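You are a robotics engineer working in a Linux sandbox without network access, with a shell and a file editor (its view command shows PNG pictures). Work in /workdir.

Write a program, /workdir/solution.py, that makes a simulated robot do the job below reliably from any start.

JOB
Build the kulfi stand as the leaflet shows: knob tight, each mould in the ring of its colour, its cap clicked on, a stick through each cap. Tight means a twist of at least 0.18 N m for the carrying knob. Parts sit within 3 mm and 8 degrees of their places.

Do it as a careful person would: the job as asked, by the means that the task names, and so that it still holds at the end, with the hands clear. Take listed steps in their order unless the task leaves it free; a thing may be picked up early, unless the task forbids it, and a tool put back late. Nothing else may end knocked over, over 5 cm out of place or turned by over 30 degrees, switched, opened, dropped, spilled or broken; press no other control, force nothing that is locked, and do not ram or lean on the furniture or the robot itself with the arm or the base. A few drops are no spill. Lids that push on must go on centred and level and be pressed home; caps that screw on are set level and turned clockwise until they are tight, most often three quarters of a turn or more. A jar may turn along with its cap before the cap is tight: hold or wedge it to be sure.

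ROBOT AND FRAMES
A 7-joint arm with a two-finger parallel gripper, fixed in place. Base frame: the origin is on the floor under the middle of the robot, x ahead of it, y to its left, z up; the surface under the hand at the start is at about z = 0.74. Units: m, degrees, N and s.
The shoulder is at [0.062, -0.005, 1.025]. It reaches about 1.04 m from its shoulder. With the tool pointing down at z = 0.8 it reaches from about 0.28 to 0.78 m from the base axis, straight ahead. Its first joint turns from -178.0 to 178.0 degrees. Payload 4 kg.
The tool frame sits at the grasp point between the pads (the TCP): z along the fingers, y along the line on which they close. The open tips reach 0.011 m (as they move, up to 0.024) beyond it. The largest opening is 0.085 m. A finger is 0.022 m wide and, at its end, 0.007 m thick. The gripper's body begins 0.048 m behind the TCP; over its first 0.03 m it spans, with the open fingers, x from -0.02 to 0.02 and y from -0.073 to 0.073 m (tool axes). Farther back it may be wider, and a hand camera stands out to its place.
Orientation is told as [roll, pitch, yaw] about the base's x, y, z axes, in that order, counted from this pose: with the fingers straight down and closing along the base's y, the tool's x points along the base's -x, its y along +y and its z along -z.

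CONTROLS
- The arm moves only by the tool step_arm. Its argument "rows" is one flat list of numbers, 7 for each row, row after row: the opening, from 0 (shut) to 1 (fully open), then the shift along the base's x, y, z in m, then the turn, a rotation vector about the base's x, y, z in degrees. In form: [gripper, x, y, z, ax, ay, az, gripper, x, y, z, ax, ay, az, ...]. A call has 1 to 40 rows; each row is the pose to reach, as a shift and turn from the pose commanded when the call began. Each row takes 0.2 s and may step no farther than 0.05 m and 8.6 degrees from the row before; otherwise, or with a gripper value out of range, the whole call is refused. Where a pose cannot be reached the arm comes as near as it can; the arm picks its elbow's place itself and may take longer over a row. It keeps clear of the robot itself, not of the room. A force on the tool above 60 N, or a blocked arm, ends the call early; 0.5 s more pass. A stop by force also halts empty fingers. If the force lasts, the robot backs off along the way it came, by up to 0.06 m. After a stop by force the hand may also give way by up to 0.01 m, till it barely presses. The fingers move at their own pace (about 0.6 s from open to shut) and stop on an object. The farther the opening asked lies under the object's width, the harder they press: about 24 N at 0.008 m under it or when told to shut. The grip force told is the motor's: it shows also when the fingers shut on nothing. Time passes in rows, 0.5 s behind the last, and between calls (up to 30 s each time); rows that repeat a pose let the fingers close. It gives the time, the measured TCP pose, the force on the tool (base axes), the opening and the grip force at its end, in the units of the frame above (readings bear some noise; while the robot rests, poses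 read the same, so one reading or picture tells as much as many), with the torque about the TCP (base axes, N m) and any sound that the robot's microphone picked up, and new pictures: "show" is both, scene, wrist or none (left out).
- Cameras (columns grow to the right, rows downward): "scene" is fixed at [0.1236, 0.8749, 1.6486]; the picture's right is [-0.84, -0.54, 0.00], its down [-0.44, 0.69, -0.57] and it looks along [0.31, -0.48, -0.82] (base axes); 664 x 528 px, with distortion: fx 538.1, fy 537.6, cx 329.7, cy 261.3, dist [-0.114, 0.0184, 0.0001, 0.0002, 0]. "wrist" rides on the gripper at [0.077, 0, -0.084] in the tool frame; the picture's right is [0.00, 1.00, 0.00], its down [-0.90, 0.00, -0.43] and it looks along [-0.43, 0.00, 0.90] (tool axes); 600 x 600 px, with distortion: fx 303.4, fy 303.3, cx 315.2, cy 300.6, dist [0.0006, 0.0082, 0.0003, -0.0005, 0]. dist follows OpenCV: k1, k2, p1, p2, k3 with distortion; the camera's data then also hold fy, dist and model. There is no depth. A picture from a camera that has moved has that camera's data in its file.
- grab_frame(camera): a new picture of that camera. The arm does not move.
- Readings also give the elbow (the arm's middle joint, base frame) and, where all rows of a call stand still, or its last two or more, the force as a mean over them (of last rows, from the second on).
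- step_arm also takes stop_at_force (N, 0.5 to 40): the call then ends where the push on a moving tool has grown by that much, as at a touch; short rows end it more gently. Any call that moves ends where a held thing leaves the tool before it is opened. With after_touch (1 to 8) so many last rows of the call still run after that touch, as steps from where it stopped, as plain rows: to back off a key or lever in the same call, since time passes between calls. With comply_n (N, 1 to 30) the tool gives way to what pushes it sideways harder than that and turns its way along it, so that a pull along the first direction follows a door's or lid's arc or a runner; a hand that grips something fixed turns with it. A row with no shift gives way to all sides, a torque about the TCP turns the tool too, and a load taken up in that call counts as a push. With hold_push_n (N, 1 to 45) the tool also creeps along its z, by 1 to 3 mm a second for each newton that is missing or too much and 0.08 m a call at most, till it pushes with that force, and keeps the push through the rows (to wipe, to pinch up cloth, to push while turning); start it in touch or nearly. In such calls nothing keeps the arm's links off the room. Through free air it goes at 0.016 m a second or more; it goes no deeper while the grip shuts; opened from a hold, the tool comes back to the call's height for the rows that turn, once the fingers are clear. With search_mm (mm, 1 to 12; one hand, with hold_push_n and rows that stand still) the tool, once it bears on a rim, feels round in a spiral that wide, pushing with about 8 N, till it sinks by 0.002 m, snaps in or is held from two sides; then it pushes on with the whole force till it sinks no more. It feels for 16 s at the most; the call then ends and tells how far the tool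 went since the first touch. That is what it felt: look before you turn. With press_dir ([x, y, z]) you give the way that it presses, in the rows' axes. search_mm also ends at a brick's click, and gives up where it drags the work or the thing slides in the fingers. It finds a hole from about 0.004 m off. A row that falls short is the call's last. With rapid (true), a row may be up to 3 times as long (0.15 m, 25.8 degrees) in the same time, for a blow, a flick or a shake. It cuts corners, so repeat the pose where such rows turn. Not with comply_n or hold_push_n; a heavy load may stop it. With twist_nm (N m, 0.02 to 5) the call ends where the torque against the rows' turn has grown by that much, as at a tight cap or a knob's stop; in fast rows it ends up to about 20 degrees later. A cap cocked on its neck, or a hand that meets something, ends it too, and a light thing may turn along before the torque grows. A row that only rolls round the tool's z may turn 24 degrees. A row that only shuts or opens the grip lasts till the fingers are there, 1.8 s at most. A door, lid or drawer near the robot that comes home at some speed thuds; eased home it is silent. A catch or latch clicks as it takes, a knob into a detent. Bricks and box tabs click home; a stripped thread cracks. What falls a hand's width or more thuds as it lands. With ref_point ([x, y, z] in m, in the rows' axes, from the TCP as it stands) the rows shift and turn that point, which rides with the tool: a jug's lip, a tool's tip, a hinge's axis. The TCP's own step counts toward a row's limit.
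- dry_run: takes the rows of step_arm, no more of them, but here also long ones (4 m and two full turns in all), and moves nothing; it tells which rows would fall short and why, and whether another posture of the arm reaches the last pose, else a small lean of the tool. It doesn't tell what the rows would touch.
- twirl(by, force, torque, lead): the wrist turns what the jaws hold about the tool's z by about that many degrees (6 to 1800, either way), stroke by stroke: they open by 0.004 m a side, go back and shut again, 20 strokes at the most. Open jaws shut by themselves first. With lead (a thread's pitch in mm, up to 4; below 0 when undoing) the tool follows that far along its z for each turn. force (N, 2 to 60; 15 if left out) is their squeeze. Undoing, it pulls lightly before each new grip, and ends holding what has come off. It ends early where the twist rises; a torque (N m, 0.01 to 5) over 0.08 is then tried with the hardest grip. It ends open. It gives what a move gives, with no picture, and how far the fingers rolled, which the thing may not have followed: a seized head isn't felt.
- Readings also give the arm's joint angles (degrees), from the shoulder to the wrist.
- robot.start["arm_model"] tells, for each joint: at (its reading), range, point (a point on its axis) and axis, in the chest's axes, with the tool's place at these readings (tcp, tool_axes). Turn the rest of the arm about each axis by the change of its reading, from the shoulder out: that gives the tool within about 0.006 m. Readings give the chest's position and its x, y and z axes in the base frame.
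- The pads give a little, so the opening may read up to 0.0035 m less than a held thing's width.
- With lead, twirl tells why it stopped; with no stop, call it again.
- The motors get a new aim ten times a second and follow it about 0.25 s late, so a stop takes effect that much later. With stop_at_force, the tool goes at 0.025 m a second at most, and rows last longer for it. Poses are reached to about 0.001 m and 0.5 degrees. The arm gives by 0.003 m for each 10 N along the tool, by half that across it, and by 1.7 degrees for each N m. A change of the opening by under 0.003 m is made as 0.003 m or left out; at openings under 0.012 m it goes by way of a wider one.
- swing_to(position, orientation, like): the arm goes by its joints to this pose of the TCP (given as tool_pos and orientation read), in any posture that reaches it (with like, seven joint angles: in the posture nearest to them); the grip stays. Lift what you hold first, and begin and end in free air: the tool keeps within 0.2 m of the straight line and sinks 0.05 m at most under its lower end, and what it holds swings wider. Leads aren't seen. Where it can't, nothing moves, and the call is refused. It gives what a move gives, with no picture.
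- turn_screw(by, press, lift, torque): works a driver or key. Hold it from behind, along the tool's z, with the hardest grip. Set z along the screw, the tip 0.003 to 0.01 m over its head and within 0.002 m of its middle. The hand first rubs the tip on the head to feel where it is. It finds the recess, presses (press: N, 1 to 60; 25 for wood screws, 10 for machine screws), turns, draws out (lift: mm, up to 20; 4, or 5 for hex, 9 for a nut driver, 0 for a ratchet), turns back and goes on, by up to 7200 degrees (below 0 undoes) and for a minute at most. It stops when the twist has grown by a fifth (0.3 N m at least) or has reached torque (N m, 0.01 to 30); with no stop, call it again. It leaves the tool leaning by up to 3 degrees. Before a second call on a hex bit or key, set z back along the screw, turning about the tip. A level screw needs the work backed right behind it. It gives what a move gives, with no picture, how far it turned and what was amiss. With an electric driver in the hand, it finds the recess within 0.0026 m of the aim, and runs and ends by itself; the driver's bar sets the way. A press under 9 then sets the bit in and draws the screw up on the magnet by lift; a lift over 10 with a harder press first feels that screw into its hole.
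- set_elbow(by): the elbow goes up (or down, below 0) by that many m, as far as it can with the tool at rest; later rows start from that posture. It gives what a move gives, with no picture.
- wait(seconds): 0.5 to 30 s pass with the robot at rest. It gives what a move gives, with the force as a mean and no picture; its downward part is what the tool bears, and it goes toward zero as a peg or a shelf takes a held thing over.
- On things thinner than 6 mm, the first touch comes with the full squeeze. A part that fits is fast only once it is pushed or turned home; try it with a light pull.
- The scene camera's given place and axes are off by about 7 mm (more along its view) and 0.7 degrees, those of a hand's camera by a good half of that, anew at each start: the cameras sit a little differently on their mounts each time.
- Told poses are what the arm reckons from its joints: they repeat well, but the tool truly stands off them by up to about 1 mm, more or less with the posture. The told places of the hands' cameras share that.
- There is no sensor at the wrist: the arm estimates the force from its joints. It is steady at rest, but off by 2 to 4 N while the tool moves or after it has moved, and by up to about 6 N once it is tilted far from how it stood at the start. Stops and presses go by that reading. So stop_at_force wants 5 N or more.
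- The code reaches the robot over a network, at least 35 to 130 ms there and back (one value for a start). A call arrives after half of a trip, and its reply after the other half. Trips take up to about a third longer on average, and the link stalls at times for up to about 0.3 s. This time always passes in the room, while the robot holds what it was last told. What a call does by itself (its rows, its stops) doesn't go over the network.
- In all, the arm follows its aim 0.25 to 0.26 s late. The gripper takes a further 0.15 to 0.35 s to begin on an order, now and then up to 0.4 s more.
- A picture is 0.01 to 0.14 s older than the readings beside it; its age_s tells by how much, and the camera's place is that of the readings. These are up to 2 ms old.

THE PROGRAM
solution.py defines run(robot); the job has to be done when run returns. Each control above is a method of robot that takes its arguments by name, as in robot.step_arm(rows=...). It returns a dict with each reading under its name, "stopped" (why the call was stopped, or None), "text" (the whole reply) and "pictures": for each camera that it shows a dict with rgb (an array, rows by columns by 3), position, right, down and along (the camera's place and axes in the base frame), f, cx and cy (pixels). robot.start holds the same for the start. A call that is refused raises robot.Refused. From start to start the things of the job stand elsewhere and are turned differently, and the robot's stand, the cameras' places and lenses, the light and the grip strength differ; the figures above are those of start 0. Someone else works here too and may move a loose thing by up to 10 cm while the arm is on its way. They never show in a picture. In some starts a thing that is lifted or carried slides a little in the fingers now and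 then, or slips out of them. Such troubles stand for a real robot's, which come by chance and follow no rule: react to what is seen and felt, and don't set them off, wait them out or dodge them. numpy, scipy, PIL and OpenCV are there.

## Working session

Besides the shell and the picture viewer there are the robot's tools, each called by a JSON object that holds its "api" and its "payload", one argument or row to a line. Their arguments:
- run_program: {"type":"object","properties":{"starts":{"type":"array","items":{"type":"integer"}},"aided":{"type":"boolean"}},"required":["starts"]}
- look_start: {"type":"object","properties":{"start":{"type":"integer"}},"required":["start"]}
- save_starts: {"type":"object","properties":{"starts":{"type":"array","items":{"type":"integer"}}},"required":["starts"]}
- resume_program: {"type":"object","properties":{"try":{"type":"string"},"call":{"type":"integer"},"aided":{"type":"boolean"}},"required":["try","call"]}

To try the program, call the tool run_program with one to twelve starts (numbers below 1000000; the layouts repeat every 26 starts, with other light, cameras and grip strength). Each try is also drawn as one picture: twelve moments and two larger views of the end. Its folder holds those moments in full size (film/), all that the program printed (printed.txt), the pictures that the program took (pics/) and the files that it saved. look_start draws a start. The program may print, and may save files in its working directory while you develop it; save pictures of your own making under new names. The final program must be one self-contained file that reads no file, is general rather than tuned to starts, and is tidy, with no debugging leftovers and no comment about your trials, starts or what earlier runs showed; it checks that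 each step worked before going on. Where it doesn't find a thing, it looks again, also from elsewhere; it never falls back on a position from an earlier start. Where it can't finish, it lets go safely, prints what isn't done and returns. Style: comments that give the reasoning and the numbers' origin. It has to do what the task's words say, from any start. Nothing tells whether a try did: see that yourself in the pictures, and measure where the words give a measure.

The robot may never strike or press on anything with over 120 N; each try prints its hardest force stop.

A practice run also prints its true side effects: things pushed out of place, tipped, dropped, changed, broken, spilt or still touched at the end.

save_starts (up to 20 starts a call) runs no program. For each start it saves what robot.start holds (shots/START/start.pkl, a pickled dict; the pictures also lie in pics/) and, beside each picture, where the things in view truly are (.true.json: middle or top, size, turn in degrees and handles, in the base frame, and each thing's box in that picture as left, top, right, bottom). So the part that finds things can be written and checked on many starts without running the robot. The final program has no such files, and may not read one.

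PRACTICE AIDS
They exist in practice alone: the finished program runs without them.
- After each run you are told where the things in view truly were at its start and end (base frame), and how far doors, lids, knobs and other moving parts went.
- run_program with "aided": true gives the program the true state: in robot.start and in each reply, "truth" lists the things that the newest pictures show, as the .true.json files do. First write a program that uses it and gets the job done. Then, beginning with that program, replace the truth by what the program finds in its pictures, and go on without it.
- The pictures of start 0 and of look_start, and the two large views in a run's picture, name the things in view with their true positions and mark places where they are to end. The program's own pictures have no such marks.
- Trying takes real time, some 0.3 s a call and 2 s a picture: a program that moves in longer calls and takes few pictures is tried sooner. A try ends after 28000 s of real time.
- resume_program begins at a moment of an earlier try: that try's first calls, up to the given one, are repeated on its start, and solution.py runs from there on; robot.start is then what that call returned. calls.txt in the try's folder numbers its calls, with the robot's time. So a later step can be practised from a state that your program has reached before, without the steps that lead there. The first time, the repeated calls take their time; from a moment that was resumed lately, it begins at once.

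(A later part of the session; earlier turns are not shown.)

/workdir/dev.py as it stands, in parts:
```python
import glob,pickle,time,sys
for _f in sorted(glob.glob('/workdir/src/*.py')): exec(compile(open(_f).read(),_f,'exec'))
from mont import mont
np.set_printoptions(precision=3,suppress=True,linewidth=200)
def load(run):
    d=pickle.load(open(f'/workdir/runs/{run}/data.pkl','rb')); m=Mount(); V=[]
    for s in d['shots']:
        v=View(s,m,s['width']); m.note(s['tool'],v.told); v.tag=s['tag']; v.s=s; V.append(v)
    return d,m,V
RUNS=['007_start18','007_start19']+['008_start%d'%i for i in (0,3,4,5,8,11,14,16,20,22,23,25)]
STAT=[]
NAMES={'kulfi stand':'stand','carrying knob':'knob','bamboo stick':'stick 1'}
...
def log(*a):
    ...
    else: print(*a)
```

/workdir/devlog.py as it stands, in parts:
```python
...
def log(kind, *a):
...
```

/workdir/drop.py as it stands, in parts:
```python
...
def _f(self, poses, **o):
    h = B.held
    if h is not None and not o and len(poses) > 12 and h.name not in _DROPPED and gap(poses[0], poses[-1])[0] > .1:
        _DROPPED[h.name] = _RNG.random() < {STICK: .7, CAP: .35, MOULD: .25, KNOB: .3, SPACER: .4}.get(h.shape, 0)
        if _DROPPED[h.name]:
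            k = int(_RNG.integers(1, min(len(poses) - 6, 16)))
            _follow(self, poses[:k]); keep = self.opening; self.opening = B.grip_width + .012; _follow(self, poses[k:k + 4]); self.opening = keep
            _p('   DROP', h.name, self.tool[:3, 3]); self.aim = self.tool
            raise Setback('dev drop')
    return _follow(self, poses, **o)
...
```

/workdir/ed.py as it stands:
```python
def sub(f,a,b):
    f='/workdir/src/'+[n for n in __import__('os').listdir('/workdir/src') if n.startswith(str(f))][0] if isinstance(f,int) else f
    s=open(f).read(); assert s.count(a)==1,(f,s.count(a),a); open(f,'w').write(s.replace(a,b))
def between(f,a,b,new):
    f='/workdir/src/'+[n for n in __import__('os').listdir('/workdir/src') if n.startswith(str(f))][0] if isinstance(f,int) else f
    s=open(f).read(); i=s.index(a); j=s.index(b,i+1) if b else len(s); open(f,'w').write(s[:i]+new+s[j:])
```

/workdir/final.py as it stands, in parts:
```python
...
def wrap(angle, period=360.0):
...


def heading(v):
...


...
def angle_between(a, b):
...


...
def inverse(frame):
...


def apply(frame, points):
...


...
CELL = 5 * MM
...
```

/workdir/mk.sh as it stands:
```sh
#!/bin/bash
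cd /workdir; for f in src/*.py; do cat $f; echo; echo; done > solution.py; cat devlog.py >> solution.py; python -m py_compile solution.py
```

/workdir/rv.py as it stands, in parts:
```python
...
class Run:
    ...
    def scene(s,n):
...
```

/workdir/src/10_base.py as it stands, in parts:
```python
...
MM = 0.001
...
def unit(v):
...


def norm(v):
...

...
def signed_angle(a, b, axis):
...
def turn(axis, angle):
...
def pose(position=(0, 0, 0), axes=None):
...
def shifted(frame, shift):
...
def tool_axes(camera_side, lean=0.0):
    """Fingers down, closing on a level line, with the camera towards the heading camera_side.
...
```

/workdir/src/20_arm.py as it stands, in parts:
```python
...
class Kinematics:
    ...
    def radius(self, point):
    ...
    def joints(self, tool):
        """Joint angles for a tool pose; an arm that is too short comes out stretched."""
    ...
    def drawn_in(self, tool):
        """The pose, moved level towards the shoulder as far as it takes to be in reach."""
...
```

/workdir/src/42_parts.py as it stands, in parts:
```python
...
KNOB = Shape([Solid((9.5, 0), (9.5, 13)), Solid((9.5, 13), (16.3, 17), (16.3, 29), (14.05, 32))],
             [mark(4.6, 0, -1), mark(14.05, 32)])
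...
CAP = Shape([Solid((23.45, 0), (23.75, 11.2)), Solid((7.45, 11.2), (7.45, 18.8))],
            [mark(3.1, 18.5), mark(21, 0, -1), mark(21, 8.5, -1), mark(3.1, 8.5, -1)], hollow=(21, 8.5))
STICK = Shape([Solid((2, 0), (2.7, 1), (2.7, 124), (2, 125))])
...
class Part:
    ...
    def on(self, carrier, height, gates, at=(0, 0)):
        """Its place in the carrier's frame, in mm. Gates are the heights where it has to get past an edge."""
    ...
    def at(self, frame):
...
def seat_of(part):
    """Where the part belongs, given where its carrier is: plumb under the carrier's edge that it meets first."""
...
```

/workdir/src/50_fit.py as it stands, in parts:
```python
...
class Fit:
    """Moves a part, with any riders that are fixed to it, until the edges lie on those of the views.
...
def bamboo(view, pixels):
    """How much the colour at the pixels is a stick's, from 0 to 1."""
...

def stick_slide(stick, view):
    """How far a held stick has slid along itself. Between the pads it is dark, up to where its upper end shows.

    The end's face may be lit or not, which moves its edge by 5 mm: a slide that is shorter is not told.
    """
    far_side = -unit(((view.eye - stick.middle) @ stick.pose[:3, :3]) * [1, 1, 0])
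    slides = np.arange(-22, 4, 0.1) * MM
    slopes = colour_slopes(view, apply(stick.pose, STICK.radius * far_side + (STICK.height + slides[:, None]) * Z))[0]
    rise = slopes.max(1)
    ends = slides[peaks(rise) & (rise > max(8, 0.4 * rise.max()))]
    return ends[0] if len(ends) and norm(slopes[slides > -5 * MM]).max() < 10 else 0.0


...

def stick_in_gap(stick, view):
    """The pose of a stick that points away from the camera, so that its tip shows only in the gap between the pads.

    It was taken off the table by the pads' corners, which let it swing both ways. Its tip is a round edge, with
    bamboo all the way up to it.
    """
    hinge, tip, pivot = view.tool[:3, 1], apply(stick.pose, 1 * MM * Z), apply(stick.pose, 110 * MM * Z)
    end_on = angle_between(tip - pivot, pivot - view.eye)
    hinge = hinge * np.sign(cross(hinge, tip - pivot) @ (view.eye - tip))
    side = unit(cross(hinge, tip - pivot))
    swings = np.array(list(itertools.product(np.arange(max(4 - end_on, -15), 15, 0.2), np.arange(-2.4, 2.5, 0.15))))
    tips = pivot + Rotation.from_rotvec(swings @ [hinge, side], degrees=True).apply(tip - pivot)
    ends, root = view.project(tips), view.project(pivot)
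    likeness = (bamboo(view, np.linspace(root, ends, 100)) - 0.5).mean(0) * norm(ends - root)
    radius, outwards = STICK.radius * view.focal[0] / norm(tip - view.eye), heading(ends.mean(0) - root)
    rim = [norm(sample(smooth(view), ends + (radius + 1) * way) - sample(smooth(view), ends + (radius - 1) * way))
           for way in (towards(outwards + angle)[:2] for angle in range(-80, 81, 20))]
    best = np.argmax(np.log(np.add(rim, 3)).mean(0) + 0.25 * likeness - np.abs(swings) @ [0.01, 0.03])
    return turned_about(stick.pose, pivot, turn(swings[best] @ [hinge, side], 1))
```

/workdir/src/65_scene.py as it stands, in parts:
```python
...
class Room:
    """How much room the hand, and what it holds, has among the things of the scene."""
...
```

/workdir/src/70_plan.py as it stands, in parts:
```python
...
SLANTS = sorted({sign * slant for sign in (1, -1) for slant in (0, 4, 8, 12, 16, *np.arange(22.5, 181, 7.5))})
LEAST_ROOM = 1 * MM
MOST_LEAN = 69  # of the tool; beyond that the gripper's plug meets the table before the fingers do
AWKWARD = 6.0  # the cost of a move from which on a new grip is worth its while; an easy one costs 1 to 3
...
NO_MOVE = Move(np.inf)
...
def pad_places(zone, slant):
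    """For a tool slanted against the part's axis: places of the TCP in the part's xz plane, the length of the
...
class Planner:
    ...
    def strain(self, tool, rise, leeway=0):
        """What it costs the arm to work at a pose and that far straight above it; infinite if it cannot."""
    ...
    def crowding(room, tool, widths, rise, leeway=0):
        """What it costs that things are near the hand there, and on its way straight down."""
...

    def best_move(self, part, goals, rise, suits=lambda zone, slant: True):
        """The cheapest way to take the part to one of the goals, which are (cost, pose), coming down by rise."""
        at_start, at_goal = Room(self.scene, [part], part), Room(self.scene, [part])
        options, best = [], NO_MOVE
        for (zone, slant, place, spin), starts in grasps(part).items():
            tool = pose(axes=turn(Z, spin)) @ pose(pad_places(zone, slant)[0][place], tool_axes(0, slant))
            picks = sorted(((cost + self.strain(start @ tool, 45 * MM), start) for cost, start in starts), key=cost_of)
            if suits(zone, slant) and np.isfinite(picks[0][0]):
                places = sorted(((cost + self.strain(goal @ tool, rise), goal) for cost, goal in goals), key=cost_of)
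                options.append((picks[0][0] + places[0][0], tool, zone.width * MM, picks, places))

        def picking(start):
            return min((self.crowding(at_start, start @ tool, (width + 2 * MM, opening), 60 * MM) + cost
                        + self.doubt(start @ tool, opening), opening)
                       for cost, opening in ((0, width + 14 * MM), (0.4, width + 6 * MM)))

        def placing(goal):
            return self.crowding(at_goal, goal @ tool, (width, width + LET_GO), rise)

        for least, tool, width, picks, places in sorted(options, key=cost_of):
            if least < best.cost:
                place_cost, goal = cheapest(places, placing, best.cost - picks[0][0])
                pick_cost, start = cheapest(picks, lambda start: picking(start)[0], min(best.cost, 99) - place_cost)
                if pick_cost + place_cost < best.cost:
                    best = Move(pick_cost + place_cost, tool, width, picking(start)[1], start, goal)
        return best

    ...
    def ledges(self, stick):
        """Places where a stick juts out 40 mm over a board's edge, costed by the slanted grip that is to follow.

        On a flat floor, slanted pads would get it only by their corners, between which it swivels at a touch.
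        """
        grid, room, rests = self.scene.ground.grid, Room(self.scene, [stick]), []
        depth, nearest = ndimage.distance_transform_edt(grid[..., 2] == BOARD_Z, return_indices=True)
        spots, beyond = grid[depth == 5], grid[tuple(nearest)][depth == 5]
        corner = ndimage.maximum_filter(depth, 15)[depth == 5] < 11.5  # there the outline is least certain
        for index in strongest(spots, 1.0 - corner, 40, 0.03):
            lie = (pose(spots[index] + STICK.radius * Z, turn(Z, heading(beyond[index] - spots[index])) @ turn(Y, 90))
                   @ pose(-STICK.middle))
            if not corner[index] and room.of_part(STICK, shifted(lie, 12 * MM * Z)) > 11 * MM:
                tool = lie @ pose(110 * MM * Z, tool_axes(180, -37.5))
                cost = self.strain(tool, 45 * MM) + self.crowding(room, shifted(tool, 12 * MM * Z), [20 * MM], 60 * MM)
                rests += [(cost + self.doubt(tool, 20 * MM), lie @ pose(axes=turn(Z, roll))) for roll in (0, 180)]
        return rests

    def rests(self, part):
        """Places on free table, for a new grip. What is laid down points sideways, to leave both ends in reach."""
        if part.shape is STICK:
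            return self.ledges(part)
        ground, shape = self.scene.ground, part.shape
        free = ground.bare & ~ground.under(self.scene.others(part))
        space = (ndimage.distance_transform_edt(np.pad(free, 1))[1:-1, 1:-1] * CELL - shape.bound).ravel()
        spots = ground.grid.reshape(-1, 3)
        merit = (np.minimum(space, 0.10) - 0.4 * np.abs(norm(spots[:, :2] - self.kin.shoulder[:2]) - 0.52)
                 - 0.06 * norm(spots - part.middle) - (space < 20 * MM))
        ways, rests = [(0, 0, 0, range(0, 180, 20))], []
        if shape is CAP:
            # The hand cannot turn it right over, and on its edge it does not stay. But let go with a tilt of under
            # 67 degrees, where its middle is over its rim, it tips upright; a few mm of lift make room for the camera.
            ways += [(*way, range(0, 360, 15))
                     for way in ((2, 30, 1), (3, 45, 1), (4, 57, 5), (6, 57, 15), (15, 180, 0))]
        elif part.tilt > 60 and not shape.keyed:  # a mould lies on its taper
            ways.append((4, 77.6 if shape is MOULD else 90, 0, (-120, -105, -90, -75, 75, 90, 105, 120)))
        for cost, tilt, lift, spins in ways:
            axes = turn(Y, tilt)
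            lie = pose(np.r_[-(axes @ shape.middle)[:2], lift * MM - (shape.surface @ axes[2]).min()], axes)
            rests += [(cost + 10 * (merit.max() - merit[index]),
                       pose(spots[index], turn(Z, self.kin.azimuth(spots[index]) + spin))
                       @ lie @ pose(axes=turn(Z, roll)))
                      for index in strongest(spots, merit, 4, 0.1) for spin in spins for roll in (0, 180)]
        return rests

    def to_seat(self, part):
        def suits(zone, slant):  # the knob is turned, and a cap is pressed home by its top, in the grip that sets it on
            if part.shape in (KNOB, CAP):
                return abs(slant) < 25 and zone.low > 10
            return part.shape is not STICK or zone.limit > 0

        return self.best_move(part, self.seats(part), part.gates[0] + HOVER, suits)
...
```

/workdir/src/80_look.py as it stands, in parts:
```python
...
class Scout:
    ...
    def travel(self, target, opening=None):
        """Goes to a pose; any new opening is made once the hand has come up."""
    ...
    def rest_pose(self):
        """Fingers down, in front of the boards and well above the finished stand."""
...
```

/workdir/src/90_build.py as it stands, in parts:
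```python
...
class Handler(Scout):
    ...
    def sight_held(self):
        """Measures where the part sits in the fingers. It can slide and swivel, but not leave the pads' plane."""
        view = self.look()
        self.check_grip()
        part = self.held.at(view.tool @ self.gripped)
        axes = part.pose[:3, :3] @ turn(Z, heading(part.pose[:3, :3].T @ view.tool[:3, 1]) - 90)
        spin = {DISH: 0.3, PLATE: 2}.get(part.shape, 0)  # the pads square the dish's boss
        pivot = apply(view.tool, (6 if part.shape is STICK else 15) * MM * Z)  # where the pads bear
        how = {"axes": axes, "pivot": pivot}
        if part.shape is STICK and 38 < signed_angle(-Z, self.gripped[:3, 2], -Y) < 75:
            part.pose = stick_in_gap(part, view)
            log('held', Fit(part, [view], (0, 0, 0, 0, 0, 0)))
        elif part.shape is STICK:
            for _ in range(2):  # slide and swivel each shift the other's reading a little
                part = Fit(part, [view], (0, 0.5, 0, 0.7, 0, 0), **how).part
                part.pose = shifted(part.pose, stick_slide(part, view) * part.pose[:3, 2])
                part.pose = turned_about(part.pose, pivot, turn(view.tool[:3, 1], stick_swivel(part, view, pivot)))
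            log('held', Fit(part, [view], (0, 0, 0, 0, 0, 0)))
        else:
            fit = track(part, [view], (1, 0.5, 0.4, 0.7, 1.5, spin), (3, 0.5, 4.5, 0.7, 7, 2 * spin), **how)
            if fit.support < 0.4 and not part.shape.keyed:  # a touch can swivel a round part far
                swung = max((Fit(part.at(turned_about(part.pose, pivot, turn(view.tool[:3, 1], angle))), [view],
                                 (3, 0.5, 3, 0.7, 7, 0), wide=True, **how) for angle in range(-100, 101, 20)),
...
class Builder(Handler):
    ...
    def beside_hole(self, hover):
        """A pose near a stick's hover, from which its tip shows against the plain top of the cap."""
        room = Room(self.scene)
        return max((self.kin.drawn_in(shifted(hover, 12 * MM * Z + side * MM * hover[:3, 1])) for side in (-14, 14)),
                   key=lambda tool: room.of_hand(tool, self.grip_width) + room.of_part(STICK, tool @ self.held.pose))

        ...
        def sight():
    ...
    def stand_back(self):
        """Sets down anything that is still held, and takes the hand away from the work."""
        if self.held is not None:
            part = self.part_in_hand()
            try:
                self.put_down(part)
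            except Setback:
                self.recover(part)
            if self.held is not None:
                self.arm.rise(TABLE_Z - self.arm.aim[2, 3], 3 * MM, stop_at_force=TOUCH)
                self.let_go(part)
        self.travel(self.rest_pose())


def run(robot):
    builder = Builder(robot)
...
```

```bash
cd /workdir; cat > e.py <<'E'
from ed import *
sub(70,'''                tool = lie @ pose(110 * MM * Z, tool_axes(180, -37.5))
                cost = self.strain(tool, 45 * MM) + self.crowding(room, shifted(tool, 12 * MM * Z), [20 * MM], 60 * MM)
''','''                tool = lie @ pose([-12 * MM, 0, 121 * MM], tool_axes(180, -37.5))
                cost = self.strain(tool, 45 * MM) + self.crowding(room, tool, [20 * MM], 60 * MM)
''')
sub(70,'''rise, suits=lambda zone, slant: True):''','''rise, suits=lambda zone, slant, bearing: True):''')
sub(70,'''            tool = pose(axes=turn(Z, spin)) @ pose(pad_places(zone, slant)[0][place], tool_axes(0, slant))
            picks = sorted(((cost + self.strain(start @ tool, 45 * MM), start) for cost, start in starts), key=cost_of)
            if suits(zone, slant) and np.isfinite(picks[0][0]):
''','''            tcp, bearing = (values[place] for values in pad_places(zone, slant)[:2])
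            tool = pose(axes=turn(Z, spin)) @ pose(tcp, tool_axes(0, slant))
            picks = sorted(((cost + self.strain(start @ tool, 45 * MM), start) for cost, start in starts), key=cost_of)
            if suits(zone, slant, bearing) and np.isfinite(picks[0][0]) and goals:
''')
sub(70,'''        def suits(zone, slant):  # the knob is turned, and a cap is pressed home by its top, in the grip that sets it on
            if part.shape in (KNOB, CAP):
                return abs(slant) < 25 and zone.low > 10
            return part.shape is not STICK or zone.limit > 0
''','''        def suits(zone, slant, bearing):
            if part.shape is STICK:  # it has to be firm, with its tip in the camera's sight
                return zone.limit > 0 and bearing > 8 and TIP_IN_SIGHT[0] < slant < TIP_IN_SIGHT[1]
            # The knob is turned, and a cap is pressed home by its top, in the grip that sets it on.
            return part.shape not in (KNOB, CAP) or abs(slant) < 25 and zone.low > 10
''')
sub(70,'''LEAST_ROOM = 1 * MM
''','''TIP_IN_SIGHT = (-56, 20)  # slants of a stick; beyond them it is seen from the side, or its tip is behind the pads
LEAST_ROOM = 1 * MM
''')
sub(70,'''        merit = (np.minimum(space, 0.10) - 0.4 * np.abs(norm(spots[:, :2] - self.kin.shoulder[:2]) - 0.52)
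                 - 0.06 * norm(spots - part.middle) - (space < 20 * MM))
''','''        behind_edge = np.cumsum(np.maximum.accumulate(ground.bare), axis=0).ravel() * CELL  # things can roll
        merit = (np.minimum(space, 0.10) - 0.4 * np.abs(norm(spots[:, :2] - self.kin.shoulder[:2]) - 0.52)
                 + 0.5 * np.minimum(behind_edge, 0.2) - 0.06 * norm(spots - part.middle) - (space < 20 * MM))
''')
between(50,'''

def stick_in_gap''',None,'')
sub(90,'''        if part.shape is STICK and 38 < signed_angle(-Z, self.gripped[:3, 2], -Y) < 75:
            part.pose = stick_in_gap(part, view)
            log('held', Fit(part, [view], (0, 0, 0, 0, 0, 0)))
        elif part.shape is STICK:
            for _ in range(2):  # slide and swivel each shift the other's reading a little
''','''        if part.shape is STICK:
            shows = TIP_IN_SIGHT[0] < signed_angle(-Z, self.gripped[:3, 2], -Y) < TIP_IN_SIGHT[1]
            for _ in range(2 * shows):  # slide and swivel each shift the other's reading a little
''')
sub(90,'''        room = Room(self.scene)
        return max((self.kin.drawn_in(shifted(hover, 12 * MM * Z + side * MM * hover[:3, 1])) for side in (-14, 14)),
''','''        room, sight = Room(self.scene), hover[:3, :3] @ (self.held.pose - self.mount.true)[:3, 3]
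        beyond = 28 * MM * (sight / -sight[2] + Z)  # where the line of sight past the tip meets that top
        raised = shifted(hover, 12 * MM * Z + 10 * MM * unit(beyond) - beyond)
        return max((self.kin.drawn_in(shifted(raised, side * MM * hover[:3, 1])) for side in (-14, 14)),
''')
sub(90,'''        self.travel(self.rest_pose())


def run''','''        for _ in range(3):  # a move also ends early when a part that has clung to a pad comes off
            with contextlib.suppress(Setback):
                self.travel(self.rest_pose())
                break


def run''')
sub('/workdir/src/05_head.py','XXXX','') if 0 else None
E
python e.py; cat src/05_head.py; head -14 src/10_base.py; grep -n "bamboo(\|BAMBOO" src/*.py; tail -5 src/50_fit.py
```

```text
"""Builds the kulfi stand in the leaflet's order: drip dish, holder plate, spacer, knob, moulds, caps, sticks.

The wrist camera surveys the table and is calibrated on the hand's own outline. Parts are found by fitting models of
their shapes to the edges in several pictures. Then each part is looked at from close by, gripped, measured in the
fingers, lined up over its seat, lowered by feel, fastened and looked at again. A step that fails raises a Setback,
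after which the part is searched for anew and its grip is planned afresh.
"""
import collections
import copy
import functools
import itertools
import re

import cv2
import numpy as np
from scipy import ndimage
from scipy.spatial import KDTree
from scipy.spatial.transform import Rotation

MM = 0.001
X, Y, Z = np.eye(3)
src/46_maps.py:8:BAMBOO = (0.705, 0.572, 0.418)  # the shares of red, green and blue in a stick, in light and shade alike
src/50_fit.py:149:def bamboo(view, pixels):
src/50_fit.py:151:    return np.exp(-(norm(unit(sample(smooth(view), pixels) / view.mount.grey) - BAMBOO) / 0.1) ** 2)
    angles = np.arange(-min(end_on, 22), 22, 0.1) * np.sign(cross(hinge, tip - pivot) @ sight)
    tips = np.array([pivot + turn(hinge, angle) @ (tip - pivot) for angle in angles])
    edge = norm(colour_slopes(view, tips)[0])
    return angles[max(np.flatnonzero(peaks(edge)),
                      key=lambda i: likeness(tips[i]) + 2.5 * np.sqrt(min(edge[i], 25)) - 0.2 * abs(angles[i]))]
```

```bash
cd /workdir; cat > e.py <<'E'
from ed import *
sub(10,'import copy\n','import contextlib\nimport copy\n')
between(46,'BAMBOO = ','\n','')
between(50,'def bamboo(','def stick_slide','')
sub(70,'''TIP_IN_SIGHT = (-56, 20)  # slants of a stick; beyond them it is seen from the side, or its tip is behind the pads
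''','')
sub(70,'''            if part.shape is STICK:  # it has to be firm, with its tip in the camera's sight
                return zone.limit > 0 and bearing > 8 and TIP_IN_SIGHT[0] < slant < TIP_IN_SIGHT[1]
''','''            if part.shape is STICK:  # at other slants the camera sees it from the side, or the pads hide its tip
                return zone.limit > 0 and bearing > 8 and -55 < slant < 20
''')
sub(90,'''            shows = TIP_IN_SIGHT[0] < signed_angle(-Z, self.gripped[:3, 2], -Y) < TIP_IN_SIGHT[1]
            for _ in range(2 * shows):  # slide''','''            by_its_top = norm(apply(self.gripped, STICK.height * Z)) < 20 * MM  # if not, it is only to be laid down
            for _ in range(2 * by_its_top):  # slide''')
E
python e.py; sed -n 3,12p src/46_maps.py; cat > t62.py <<'E'
"""ledges: which are feasible onward, for every stick's seat"""
from rv import *
for name in sys.argv[1:]:
    R=Run(name); out=[]
    for nb in (13,16):
        n=[v['n'] for v in R.d['views'] if len(v['built'])==nb and v['n']>=1000][0]; t0=time.time()
        S=R.scene(n); P=Planner(S,R.K); p=max([q for q in S.parts if q not in S.built and q.shape is STICK],key=lambda q:R.K.radius(seat_of(q)[:3,3]))
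        L=sorted(P.ledges(p)[::2],key=cost_of); t1=time.time()-t0
        s=f'{len(L)}/{sum(c<9 for c,_ in L)} '
        for c,T in L[:3]:
            mv=P.to_seat(p.at(T)); q=apply(inverse(S.area.frame),p.at(T).middle)
            s+='[%.1f %d,%d h%d %.1f/%s] '%(c,q[0]*100,q[1]*100,wrap(heading(T[:3,2])-heading(S.area.frame[:3,0])),mv.cost,mv is not NO_MOVE and round(angle_between(mv.tool[:3,2],-Z)*np.sign(mv.tool[2,0])))
        out.append(s+'%.0f/%.0fs'%(t1,time.time()-t0))
    print(name[-3:],' | '.join(out),flush=True)
E
export OMP_NUM_THREADS=1 OPENBLAS_NUM_THREADS=1; timeout 550 python t62.py 029_start13{0,1,2} > r0.txt 2>&1 &
timeout 550 python t62.py 029_start13{3,4,5} >r1.txt 2>&1; wait; cat r0.txt r1.txt
```

```text
# Hue (degrees), saturation and value of each paint, once the table's grey has been scaled to 1.
PAINTS = {"red": ((-15, 18), (0.3, 2), (0.1, 9)), "green": ((95, 150), (0.24, 2), (0.08, 9)),
          "blue": ((205, 245), (0.3, 2), (0.1, 9)), "yellow": ((30, 62), (0.25, 2), (0.15, 9)),
          "wood": ((22, 50), (0.24, 0.72), (0.3, 9)), "slate": ((195, 232), (0.11, 0.3), (0.25, 1.1)),
          "black": ((-60, 300), (0, 0.4), (0, 0.5)), "grey": ((-60, 300), (0, 0.2), (0.5, 9))}

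EDGE_WAYS = 8  # directions that edges are sorted into


def cached(make):
130 26/9 [0.7 -13,33 h-180 2.5/-45] [0.8 -13,30 h-180 2.5/-45] [0.8 -13,27 h-180 2.6/-52] 0/7s | 26/9 [0.7 -13,33 h-180 2.1/-23] [0.8 -13,30 h-180 2.2/-23] [0.8 -13,27 h-180 2.3/-23] 0/2s
131 28/7 [0.9 -14,34 h-180 2.5/-38] [1.0 -14,31 h-180 2.6/-52] [1.1 -12,-36 h-90 2.7/-38] 0/2s | 28/7 [0.9 -14,34 h-180 2.4/-30] [1.0 -14,31 h-180 2.5/-52] [1.1 -12,-36 h-90 2.6/-30] 0/2s
132 28/9 [0.8 -14,34 h-180 2.5/-52] [0.9 -14,31 h-180 2.5/-52] [1.0 -14,28 h-180 2.6/-52] 0/2s | 28/9 [0.8 -14,34 h-180 2.2/-23] [0.9 -14,31 h-180 2.3/-23] [1.0 -14,28 h-180 2.5/-30] 0/2s
133 26/7 [0.8 -14,33 h-180 2.5/-52] [0.9 -14,30 h-180 2.6/-52] [1.0 -14,27 h-180 2.6/-52] 0/6s | 26/7 [0.8 -14,33 h-180 2.3/-23] [0.9 -14,30 h-180 2.4/-30] [1.0 -14,27 h-180 2.5/-52] 0/2s
134 27/7 [1.0 -14,33 h-180 2.5/-38] [1.1 -14,30 h-180 2.6/-52] [1.1 -11,-35 h-90 2.7/-38] 0/2s | 27/7 [1.0 -14,33 h-180 2.5/-30] [1.1 -14,30 h-180 2.6/-52] [1.1 -11,-35 h-90 2.6/-38] 0/2s
135 29/1 [1.3 -13,15 h-90 2.8/-45] [inf -13,18 h179 4.0/-52] [inf -13,21 h179 3.7/-52] 0/2s | 29/1 [1.3 -13,15 h-90 2.8/-45] [inf -13,18 h179 4.0/-52] [inf -13,21 h179 3.7/-52] 0/2s
```

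```bash
cd /workdir; cat > e1.py <<'E'
from rv import *
for name in sorted(glob.glob('runs/02[89]_start*')):
    try: R=Run(name[5:]); n=[v['n'] for v in R.d['views'] if len(v['built'])==13 and v['n']>=1000][0]
    except Exception: continue
    S=R.scene(n); P=Planner(S,R.K); p=[q for q in S.parts if q not in S.built and q.shape is STICK][0]
    L=P.ledges(p)[::2]; room=Room(S,[p]); row=[]
    for sl,t in ((-22.5,(8,122)),(-37.5,(12,121)),(-52.5,(14,118))):
        tools=[T@pose([-t[0]*MM,0,t[1]*MM],tool_axes(180,sl)) for c,T in L]
        row.append(sum(P.strain(t,.045)+P.crowding(room,t,[.02],.06)<9 for t in tools))
    print(name[-3:],'r %.2f'%R.K.radius(S.stand.middle),'sh z %.2f'%R.K.shoulder[2],np.array(row),end=' ; ')
    if name.endswith('135'):
        for c,T in L[:6]: print(apply(inverse(S.area.frame),p.at(T).middle)[:2].round(2),R.K.joints(T@pose([-.012,0,.121],tool_axes(180,-37.5))).round())
E
export OMP_NUM_THREADS=1 OPENBLAS_NUM_THREADS=1; python e1.py
```

```text
109 r 0.64 sh z 1.02 [1 1 4] ; 115 r 0.71 sh z 1.02 [7 7 9] ; 116 r 0.57 sh z 1.02 [3 5 6] ; 118 r 0.63 sh z 1.02 [1 2 6] ; 120 r 0.63 sh z 1.02 [6 8 9] ; 123 r 0.60 sh z 1.02 [6 8 9] ; 124 r 0.64 sh z 1.02 [ 6  8 10] ; 126 r 0.69 sh z 1.02 [ 0  6 11] ; 127 r 0.64 sh z 1.02 [ 2  7 11] ; 129 r 0.64 sh z 1.02 [0 3 7] ; 130 r 0.65 sh z 1.02 [ 6  9 10] ; 131 r 0.62 sh z 1.02 [ 2  7 11] ; 132 r 0.65 sh z 1.02 [ 5  9 12] ; 133 r 0.64 sh z 1.02 [ 4  7 11] ; 134 r 0.64 sh z 1.02 [ 2  7 11] ; 135 r 0.64 sh z 1.02 [1 1 4] ; [-0.14  0.16] [-67.  61.   0.  92. -53.  66. 152.]
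[-0.14  0.19] [ -5.  60.   0. 147. 148.  75. 163.]
[-0.14  0.22] [  0.  58.   0. 143. 143.  69. 164.]
[-0.14  0.25] [  5.  57.   0. 139. 138.  64. 166.]
[-0.14  0.28] [  9.  56.   0. 134. 131.  59. 171.]
[-0.14  0.31] [ 12.  55.   0. 130. 126.  55. 175.]
136 r 0.66 sh z 1.02 [3 5 5] ; 137 r 0.69 sh z 1.02 [ 6  9 10] ; 138 r 0.60 sh z 1.02 [1 3 7] ; 139 r 0.66 sh z 1.02 [ 7 10 12] ; 
```

```bash
cd /workdir; python - <<'E'
from ed import *
sub(70,'pose([-12 * MM, 0, 121 * MM], tool_axes(180, -37.5))','pose([-14 * MM, 0, 118 * MM], tool_axes(180, -52.5))')
E
export OMP_NUM_THREADS=1 OPENBLAS_NUM_THREADS=1; timeout 560 python t60.py 029_start130 spacer 12 0 > r0.txt 2>&1 &
timeout 560 python t60.py 029_start135 stick 10 0 any >r1.txt 2>&1; wait; cat r0.txt r1.txt
```

```text
spacer fail 3 2:X 21:X 62:d10F5 98:d10F5 126:d10F4 144:d8F5 176:d9F3 203:d10F3 242:d7F4 279:d8R8 303:d3R7 334:X 492s
stick fail 0 0:R3/-90 1:R3/-90 2:R3/-90 3:R3/-90 4:R3/-82 5:R3/-90 6:R3/-90 7:R3/-82 8:R3/-90 9:R3/-90 26s
```

```bash
cd /workdir; cat >> devlog.py <<'E'
import builtins as _bi
def print(*a, **k):
    if k or not str(a[0]).startswith(('Setback', 'The knob')): _bi.print(*a, **k)
E
sed -i 's/{STICK: .7, CAP: .35, MOULD: .25, KNOB: .3, SPACER: .4}/{STICK: .75, CAP: .12, MOULD: .12, KNOB: .2, SPACER: .5}/' drop.py; ./mk.sh; cat drop.py >> solution.py; python chk.py; mkdir -p bak/c13; cp src/* bak/c13/
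```

```text
undefined B in _p 2589
undefined B in log 2610
undefined B in run 2642
undefined B in _f 2666
unused local v in log 2610
unused local B in _i 2652
attr never read other 940
attr never read other 940
```

{"api": "run_program", "payload": {
  "starts": [66,67,68,69,70,71,83,86],
  "aided": true
}}

```text
start 66: the program ran to its end; ended at 1964 s after 726 calls; force stops 0; side effects: none; picture: runs/034_start66/film.png
truly, at the start (base frame, m): kulfi stand middle [0.554, -0.398, 0.806], turned -136.0 degrees; drip dish middle [0.758, -0.308, 0.759], turned -135.0 degrees; holder plate middle [0.651, -0.134, 0.766], turned -172.0 degrees; spacer tube middle [0.38, -0.503, 0.771], turned -134.0 degrees; red mould middle [0.387, -0.697, 0.786], turned -151.0 degrees; bamboo stick middle [0.38, -0.441, 0.812], turned -135.0 degrees; yellow mould middle [0.473, -0.538, 0.786], turned -167.0 degrees; bamboo stick middle [0.355, -0.465, 0.812], turned -135.0 degrees; green mould middle [0.401, -0.796, 0.758], turned -148.0 degrees; bamboo stick middle [0.33, -0.49, 0.812], turned -135.0 degrees; blue mould middle [0.461, -0.621, 0.786], turned -135.0 degrees; bamboo stick middle [0.305, -0.515, 0.812], turned -135.0 degrees; carrying knob middle [0.23, -0.643, 0.766], turned 24.0 degrees; red mould cap middle [0.431, -0.465, 0.76], turned 99.0 degrees; yellow mould cap middle [0.286, -0.698, 0.76], turned -75.0 degrees; green mould cap middle [0.401, -0.561, 0.76], turned -135.0 degrees
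truly, at the end (base frame, m): kulfi stand middle [0.554, -0.398, 0.806], turned -137.0 degrees; drip dish middle [0.554, -0.397, 0.759], turned -46.0 degrees; holder plate middle [0.554, -0.398, 0.807], turned -137.0 degrees; spacer tube middle [0.554, -0.397, 0.838], turned -155.0 degrees; red mould middle [0.556, -0.347, 0.79], turned -158.0 degrees; bamboo stick middle [0.473, -0.425, 0.743], turned 28.0 degrees; yellow mould middle [0.503, -0.396, 0.79], turned -139.0 degrees; bamboo stick middle [0.556, -0.346, 0.82], turned 100.0 degrees; green mould middle [0.552, -0.449, 0.79], turned 74.0 degrees; bamboo stick middle [0.552, -0.448, 0.82], turned -87.0 degrees; blue mould middle [0.604, -0.399, 0.79], turned -71.0 degrees; bamboo stick middle [0.503, -0.396, 0.82], turned -96.0 degrees; carrying knob middle [0.554, -0.398, 0.876], turned 58.0 degrees; red mould cap middle [0.556, -0.347, 0.827], turned 62.0 degrees; yellow mould cap middle [0.503, -0.396, 0.827], turned -16.0 degrees; green mould cap middle [0.552, -0.449, 0.827], turned -137.0 degrees
Not done: stick for the blue cap.

start 67: the program ran to its end; ended at 2361 s after 945 calls; force stops 0; side effects: none; picture: runs/034_start67/film.png
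truly, at the start (base frame, m): kulfi stand middle [0.705, 0.262, 0.806], turned -92.0 degrees; drip dish middle [0.742, 0.455, 0.759], turned -90.0 degrees; holder plate middle [0.535, 0.498, 0.766], turned -141.0 degrees; spacer tube middle [0.546, -0.062, 0.771], turned 106.0 degrees; red mould middle [0.765, -0.033, 0.786], turned -90.0 degrees; bamboo stick middle [0.58, 0.107, 0.812], turned -90.0 degrees; yellow mould middle [0.765, 0.107, 0.786], turned -90.0 degrees; bamboo stick middle [0.58, 0.072, 0.812], turned -90.0 degrees; green mould middle [0.833, -0.123, 0.776], turned -108.0 degrees; bamboo stick middle [0.58, 0.037, 0.812], turned -90.0 degrees; blue mould middle [0.765, 0.037, 0.786], turned -90.0 degrees; bamboo stick middle [0.58, 0.002, 0.812], turned -90.0 degrees; carrying knob middle [0.534, 0.034, 0.766], turned -81.0 degrees; red mould cap middle [0.648, 0.127, 0.76], turned -55.0 degrees; yellow mould cap middle [0.68, -0.103, 0.76], turned -90.0 degrees; green mould cap middle [0.68, 0.037, 0.76], turned -90.0 degrees
truly, at the end (base frame, m): kulfi stand middle [0.705, 0.262, 0.806], turned -92.0 degrees; drip dish middle [0.705, 0.262, 0.759], turned -2.0 degrees; holder plate middle [0.705, 0.262, 0.807], turned -94.0 degrees; spacer tube middle [0.705, 0.262, 0.838], turned 90.0 degrees; red mould middle [0.671, 0.301, 0.79], turned -96.0 degrees; bamboo stick middle [0.743, 0.296, 0.82], turned -26.0 degrees; yellow mould middle [0.667, 0.229, 0.79], turned -87.0 degrees; bamboo stick middle [0.666, 0.229, 0.82], turned -59.0 degrees; green mould middle [0.738, 0.224, 0.79], turned -128.0 degrees; bamboo stick middle [0.671, 0.301, 0.821], turned -150.0 degrees; blue mould middle [0.743, 0.296, 0.79], turned -110.0 degrees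; bamboo stick middle [0.75, 0.176, 0.743], turned -68.0 degrees; carrying knob middle [0.705, 0.262, 0.876], turned -78.0 degrees; red mould cap middle [0.671, 0.301, 0.827], turned -92.0 degrees; yellow mould cap middle [0.667, 0.229, 0.827], turned -43.0 degrees; green mould cap middle [0.738, 0.224, 0.827], turned -84.0 degrees
Not done: stick for the green cap.

start 68: the program ran to its end; ended at 1575 s after 711 calls; force stops 0; side effects: none; picture: runs/034_start68/film.png
truly, at the start (base frame, m): kulfi stand middle [0.608, 0.323, 0.806], turned 177.0 degrees; drip dish middle [0.705, 0.505, 0.759], turned -90.0 degrees; holder plate middle [0.52, 0.539, 0.767], turned -81.0 degrees; spacer tube middle [0.494, 0.131, 0.771], turned 144.0 degrees; red mould middle [0.728, 0.128, 0.786], turned -164.0 degrees; bamboo stick middle [0.53, 0.157, 0.812], turned -90.0 degrees; yellow mould middle [0.755, 0.238, 0.758], turned -2.0 degrees; bamboo stick middle [0.53, 0.122, 0.812], turned -90.0 degrees; green mould middle [0.786, -0.082, 0.776], turned -130.0 degrees; bamboo stick middle [0.53, 0.087, 0.812], turned -90.0 degrees; blue mould middle [0.572, 0.099, 0.786], turned -1.0 degrees; bamboo stick middle [0.53, 0.052, 0.812], turned -90.0 degrees; carrying knob middle [0.488, -0.169, 0.756], turned -33.0 degrees; red mould cap middle [0.602, 0.194, 0.76], turned 131.0 degrees; yellow mould cap middle [0.765, 0.04, 0.757], turned 28.0 degrees; green mould cap middle [0.63, 0.087, 0.76], turned -90.0 degrees
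truly, at the end (base frame, m): kulfi stand middle [0.608, 0.323, 0.806], turned 177.0 degrees; drip dish middle [0.608, 0.323, 0.759], turned -93.0 degrees; holder plate middle [0.608, 0.323, 0.807], turned -93.0 degrees; spacer tube middle [0.608, 0.323, 0.838], turned 177.0 degrees; red mould middle [0.574, 0.361, 0.79], turned -121.0 degrees; bamboo stick middle [0.645, 0.358, 0.82], turned 20.0 degrees; yellow mould middle [0.571, 0.289, 0.79], turned -112.0 degrees; bamboo stick middle [0.574, 0.362, 0.821], turned -180.0 degrees; green mould middle [0.642, 0.286, 0.79], turned -25.0 degrees; bamboo stick middle [0.571, 0.289, 0.821], turned -73.0 degrees; blue mould middle [0.645, 0.358, 0.79], turned 79.0 degrees; bamboo stick middle [0.641, 0.286, 0.821], turned 136.0 degrees; carrying knob middle [0.608, 0.323, 0.876], turned -77.0 degrees; red mould cap middle [0.574, 0.361, 0.827], turned 56.0 degrees; yellow mould cap middle [0.571, 0.289, 0.827], turned 70.0 degrees; green mould cap middle [0.642, 0.286, 0.827], turned -133.0 degrees
The kulfi stand is built.

start 69: the program ran to its end; ended at 1927 s after 763 calls; force stops 0; side effects: none; picture: runs/034_start69/film.png
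truly, at the start (base frame, m): kulfi stand middle [0.647, 0.271, 0.806], turned -90.0 degrees; drip dish middle [0.705, 0.455, 0.759], turned -90.0 degrees; holder plate middle [0.518, 0.567, 0.766], turned -105.0 degrees; spacer tube middle [0.499, 0.101, 0.771], turned 91.0 degrees; red mould middle [0.715, -0.033, 0.786], turned -90.0 degrees; bamboo stick middle [0.53, 0.107, 0.812], turned -90.0 degrees; yellow mould middle [0.741, 0.132, 0.786], turned 42.0 degrees; bamboo stick middle [0.53, 0.072, 0.812], turned -90.0 degrees; green mould middle [0.802, -0.03, 0.776], turned 95.0 degrees; bamboo stick middle [0.53, 0.037, 0.812], turned -90.0 degrees; blue mould middle [0.715, 0.037, 0.786], turned -90.0 degrees; bamboo stick middle [0.53, 0.002, 0.812], turned -90.0 degrees; carrying knob middle [0.593, -0.111, 0.766], turned -10.0 degrees; red mould cap middle [0.617, 0.131, 0.76], turned -60.0 degrees; yellow mould cap middle [0.778, -0.14, 0.75], turned 12.0 degrees; green mould cap middle [0.63, 0.037, 0.76], turned -90.0 degrees
truly, at the end (base frame, m): kulfi stand middle [0.647, 0.271, 0.806], turned -90.0 degrees; drip dish middle [0.647, 0.271, 0.759], turned 0.0 degrees; holder plate middle [0.647, 0.271, 0.807], turned -90.0 degrees; spacer tube middle [0.648, 0.271, 0.838], turned 112.0 degrees; red mould middle [0.612, 0.307, 0.79], turned -120.0 degrees; bamboo stick middle [0.65, 0.175, 0.743], turned -69.0 degrees; yellow mould middle [0.611, 0.235, 0.79], turned 57.0 degrees; bamboo stick middle [0.612, 0.307, 0.82], turned 29.0 degrees; green mould middle [0.684, 0.235, 0.79], turned 160.0 degrees; bamboo stick middle [0.611, 0.236, 0.82], turned -35.0 degrees; blue mould middle [0.684, 0.308, 0.79], turned -74.0 degrees; bamboo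 stick middle [0.684, 0.235, 0.82], turned -89.0 degrees; carrying knob middle [0.647, 0.271, 0.876], turned 17.0 degrees; red mould cap middle [0.612, 0.307, 0.827], turned -100.0 degrees; yellow mould cap middle [0.611, 0.235, 0.827], turned 74.0 degrees; green mould cap middle [0.684, 0.235, 0.827], turned -110.0 degrees
Not done: stick for the blue cap.

start 70: the program ran to its end; ended at 2235 s after 820 calls; force stops 0; side effects: none; picture: runs/034_start70/film.png
truly, at the start (base frame, m): kulfi stand middle [0.565, 0.268, 0.806], turned 176.0 degrees; drip dish middle [0.705, 0.463, 0.759], turned -90.0 degrees; holder plate middle [0.501, 0.568, 0.767], turned -86.0 degrees; spacer tube middle [0.498, 0.084, 0.771], turned 150.0 degrees; red mould middle [0.715, -0.033, 0.786], turned -90.0 degrees; bamboo stick middle [0.53, 0.107, 0.812], turned -90.0 degrees; yellow mould middle [0.715, 0.107, 0.786], turned -90.0 degrees; bamboo stick middle [0.53, 0.072, 0.812], turned -90.0 degrees; green mould middle [0.807, -0.098, 0.758], turned 93.0 degrees; bamboo stick middle [0.53, 0.037, 0.812], turned -90.0 degrees; blue mould middle [0.715, 0.037, 0.786], turned -90.0 degrees; bamboo stick middle [0.53, 0.002, 0.812], turned -90.0 degrees; carrying knob middle [0.487, -0.021, 0.766], turned 20.0 degrees; red mould cap middle [0.63, 0.107, 0.76], turned -90.0 degrees; yellow mould cap middle [0.784, -0.017, 0.75], turned 95.0 degrees; green mould cap middle [0.593, -0.003, 0.76], turned 68.0 degrees
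truly, at the end (base frame, m): kulfi stand middle [0.565, 0.267, 0.806], turned 175.0 degrees; drip dish middle [0.564, 0.266, 0.759], turned 85.0 degrees; holder plate middle [0.564, 0.267, 0.807], turned -95.0 degrees; spacer tube middle [0.565, 0.267, 0.838], turned 174.0 degrees; red mould middle [0.53, 0.357, 0.758], turned 71.0 degrees; bamboo stick middle [0.603, 0.3, 0.821], turned 167.0 degrees; yellow mould middle [0.526, 0.234, 0.79], turned -69.0 degrees; bamboo stick middle [0.534, 0.072, 0.812], turned -90.0 degrees; green mould middle [0.598, 0.227, 0.79], turned -170.0 degrees; bamboo stick middle [0.525, 0.234, 0.82], turned -135.0 degrees; blue mould middle [0.603, 0.299, 0.79], turned -100.0 degrees; bamboo stick middle [0.599, 0.227, 0.821], turned -107.0 degrees; carrying knob middle [0.565, 0.267, 0.876], turned 13.0 degrees; red mould cap middle [0.634, 0.107, 0.76], turned -90.0 degrees; yellow mould cap middle [0.526, 0.234, 0.827], turned -74.0 degrees; green mould cap middle [0.598, 0.227, 0.827], turned 86.0 degrees
Not done: red mould, red cap, stick for the red cap.

start 71: the program ran to its end; ended at 1578 s after 660 calls; force stops 0; side effects: none; picture: runs/034_start71/film.png
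truly, at the start (base frame, m): kulfi stand middle [0.583, 0.304, 0.806], turned -96.0 degrees; drip dish middle [0.707, 0.515, 0.759], turned -91.0 degrees; holder plate middle [0.509, 0.614, 0.767], turned -24.0 degrees; spacer tube middle [0.498, 0.063, 0.771], turned 49.0 degrees; red mould middle [0.715, 0.017, 0.786], turned -90.0 degrees; bamboo stick middle [0.53, 0.157, 0.812], turned -90.0 degrees; yellow mould middle [0.715, 0.157, 0.786], turned -90.0 degrees; bamboo stick middle [0.53, 0.122, 0.812], turned -90.0 degrees; green mould middle [0.802, -0.022, 0.776], turned 112.0 degrees; bamboo stick middle [0.53, 0.087, 0.812], turned -90.0 degrees; blue mould middle [0.715, 0.087, 0.786], turned -90.0 degrees; bamboo stick middle [0.53, 0.052, 0.812], turned -90.0 degrees; carrying knob middle [0.548, -0.171, 0.756], turned 151.0 degrees; red mould cap middle [0.579, 0.161, 0.76], turned 42.0 degrees; yellow mould cap middle [0.671, -0.085, 0.76], turned -5.0 degrees; green mould cap middle [0.63, 0.087, 0.76], turned -90.0 degrees
truly, at the end (base frame, m): kulfi stand middle [0.584, 0.304, 0.806], turned -103.0 degrees; drip dish middle [0.584, 0.304, 0.759], turned -13.0 degrees; holder plate middle [0.584, 0.304, 0.807], turned -104.0 degrees; spacer tube middle [0.584, 0.304, 0.838], turned 49.0 degrees; red mould middle [0.558, 0.348, 0.79], turned -110.0 degrees; bamboo stick middle [0.611, 0.26, 0.821], turned -9.0 degrees; yellow mould middle [0.542, 0.278, 0.79], turned -85.0 degrees; bamboo stick middle [0.557, 0.348, 0.82], turned -126.0 degrees; bamboo stick middle [0.541, 0.277, 0.82], turned -105.0 degrees; blue mould middle [0.628, 0.33, 0.79], turned -97.0 degrees; bamboo stick middle [0.628, 0.33, 0.821], turned -108.0 degrees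; carrying knob middle [0.584, 0.304, 0.876], turned -37.0 degrees; red mould cap middle [0.558, 0.348, 0.827], turned 58.0 degrees; yellow mould cap middle [0.542, 0.278, 0.827], turned 54.0 degrees; green mould cap middle [0.611, 0.26, 0.827], turned -102.0 degrees; blue mould cap middle [0.628, 0.33, 0.827], turned -62.0 degrees
The kulfi stand is built.

start 83: the program ran to its end; ended at 1878 s after 788 calls; force stops 0; side effects: none; picture: runs/034_start83/film.png
truly, at the start (base frame, m): kulfi stand middle [0.491, -0.477, 0.806], turned -135.0 degrees; drip dish middle [0.682, -0.374, 0.759], turned -135.0 degrees; holder plate middle [0.626, -0.169, 0.767], turned -137.0 degrees; spacer tube middle [0.287, -0.58, 0.771], turned 16.0 degrees; red mould middle [0.341, -0.741, 0.786], turned -135.0 degrees; bamboo stick middle [0.309, -0.511, 0.812], turned -135.0 degrees; yellow mould middle [0.366, -0.462, 0.758], turned 170.0 degrees; bamboo stick middle [0.284, -0.536, 0.812], turned -135.0 degrees; green mould middle [0.397, -0.775, 0.776], turned -13.0 degrees; bamboo stick middle [0.259, -0.561, 0.812], turned -135.0 degrees; blue mould middle [0.41, -0.651, 0.786], turned -83.0 degrees; bamboo stick middle [0.235, -0.586, 0.812], turned -135.0 degrees; carrying knob middle [0.06, -0.728, 0.756], turned 162.0 degrees; red mould cap middle [0.38, -0.582, 0.76], turned -135.0 degrees; yellow mould cap middle [0.196, -0.761, 0.758], turned -151.0 degrees; green mould cap middle [0.283, -0.668, 0.76], turned 140.0 degrees
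truly, at the end (base frame, m): kulfi stand middle [0.492, -0.477, 0.806], turned -136.0 degrees; drip dish middle [0.492, -0.476, 0.759], turned -135.0 degrees; holder plate middle [0.491, -0.477, 0.807], turned -136.0 degrees; spacer tube middle [0.492, -0.476, 0.838], turned 91.0 degrees; red mould middle [0.492, -0.426, 0.79], turned -126.0 degrees; yellow mould middle [0.441, -0.476, 0.79], turned 77.0 degrees; bamboo stick middle [0.363, -0.459, 0.749], turned 173.0 degrees; green mould middle [0.491, -0.528, 0.79], turned 51.0 degrees; bamboo stick middle [0.542, -0.477, 0.82], turned 36.0 degrees; blue mould middle [0.542, -0.477, 0.79], turned -84.0 degrees; bamboo stick middle [0.44, -0.476, 0.821], turned -82.0 degrees; carrying knob middle [0.492, -0.477, 0.876], turned -9.0 degrees; red mould cap middle [0.492, -0.426, 0.827], turned -133.0 degrees; yellow mould cap middle [0.441, -0.476, 0.827], turned -26.0 degrees; green mould cap middle [0.491, -0.528, 0.827], turned 147.0 degrees; blue mould cap middle [0.542, -0.477, 0.827], turned -174.0 degrees
Not done: stick for the red cap.

start 86: the program ran to its end; ended at 1415 s after 553 calls; force stops 0; side effects: none; picture: runs/034_start86/film.png
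truly, at the start (base frame, m): kulfi stand middle [0.621, 0.211, 0.806], turned -92.0 degrees; drip dish middle [0.705, 0.405, 0.759], turned -90.0 degrees; holder plate middle [0.503, 0.48, 0.767], turned -124.0 degrees; spacer tube middle [0.569, 0.029, 0.771], turned 36.0 degrees; red mould middle [0.738, 0.047, 0.786], turned 18.0 degrees; bamboo stick middle [0.522, 0.043, 0.812], turned -88.0 degrees; yellow mould middle [0.575, -0.106, 0.786], turned 71.0 degrees; bamboo stick middle [0.524, 0.009, 0.812], turned -88.0 degrees; green mould middle [0.716, -0.158, 0.786], turned -88.0 degrees; bamboo stick middle [0.525, -0.026, 0.812], turned -88.0 degrees; blue mould middle [0.71, -0.019, 0.786], turned -88.0 degrees; bamboo stick middle [0.527, -0.061, 0.812], turned -88.0 degrees; carrying knob middle [0.417, -0.198, 0.757], turned 83.0 degrees; red mould cap middle [0.622, 0.048, 0.76], turned -88.0 degrees; yellow mould cap middle [0.783, -0.16, 0.75], turned 51.0 degrees; green mould cap middle [0.625, -0.022, 0.76], turned -88.0 degrees
truly, at the end (base frame, m): kulfi stand middle [0.621, 0.211, 0.806], turned -92.0 degrees; drip dish middle [0.621, 0.212, 0.759], turned 87.0 degrees; holder plate middle [0.621, 0.212, 0.807], turned -92.0 degrees; spacer tube middle [0.621, 0.212, 0.838], turned 52.0 degrees; red mould middle [0.587, 0.249, 0.79], turned -15.0 degrees; bamboo stick middle [0.659, 0.246, 0.82], turned -125.0 degrees; yellow mould middle [0.583, 0.176, 0.79], turned 107.0 degrees; bamboo stick middle [0.586, 0.249, 0.82], turned -81.0 degrees; green mould middle [0.656, 0.173, 0.79], turned -107.0 degrees; bamboo stick middle [0.584, 0.176, 0.821], turned -48.0 degrees; blue mould middle [0.659, 0.246, 0.79], turned 13.0 degrees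; bamboo stick middle [0.656, 0.173, 0.821], turned -55.0 degrees; carrying knob middle [0.621, 0.211, 0.876], turned 78.0 degrees; red mould cap middle [0.587, 0.249, 0.827], turned -110.0 degrees; yellow mould cap middle [0.583, 0.176, 0.827], turned 124.0 degrees; green mould cap middle [0.656, 0.173, 0.827], turned -110.0 degrees
The kulfi stand is built.
```

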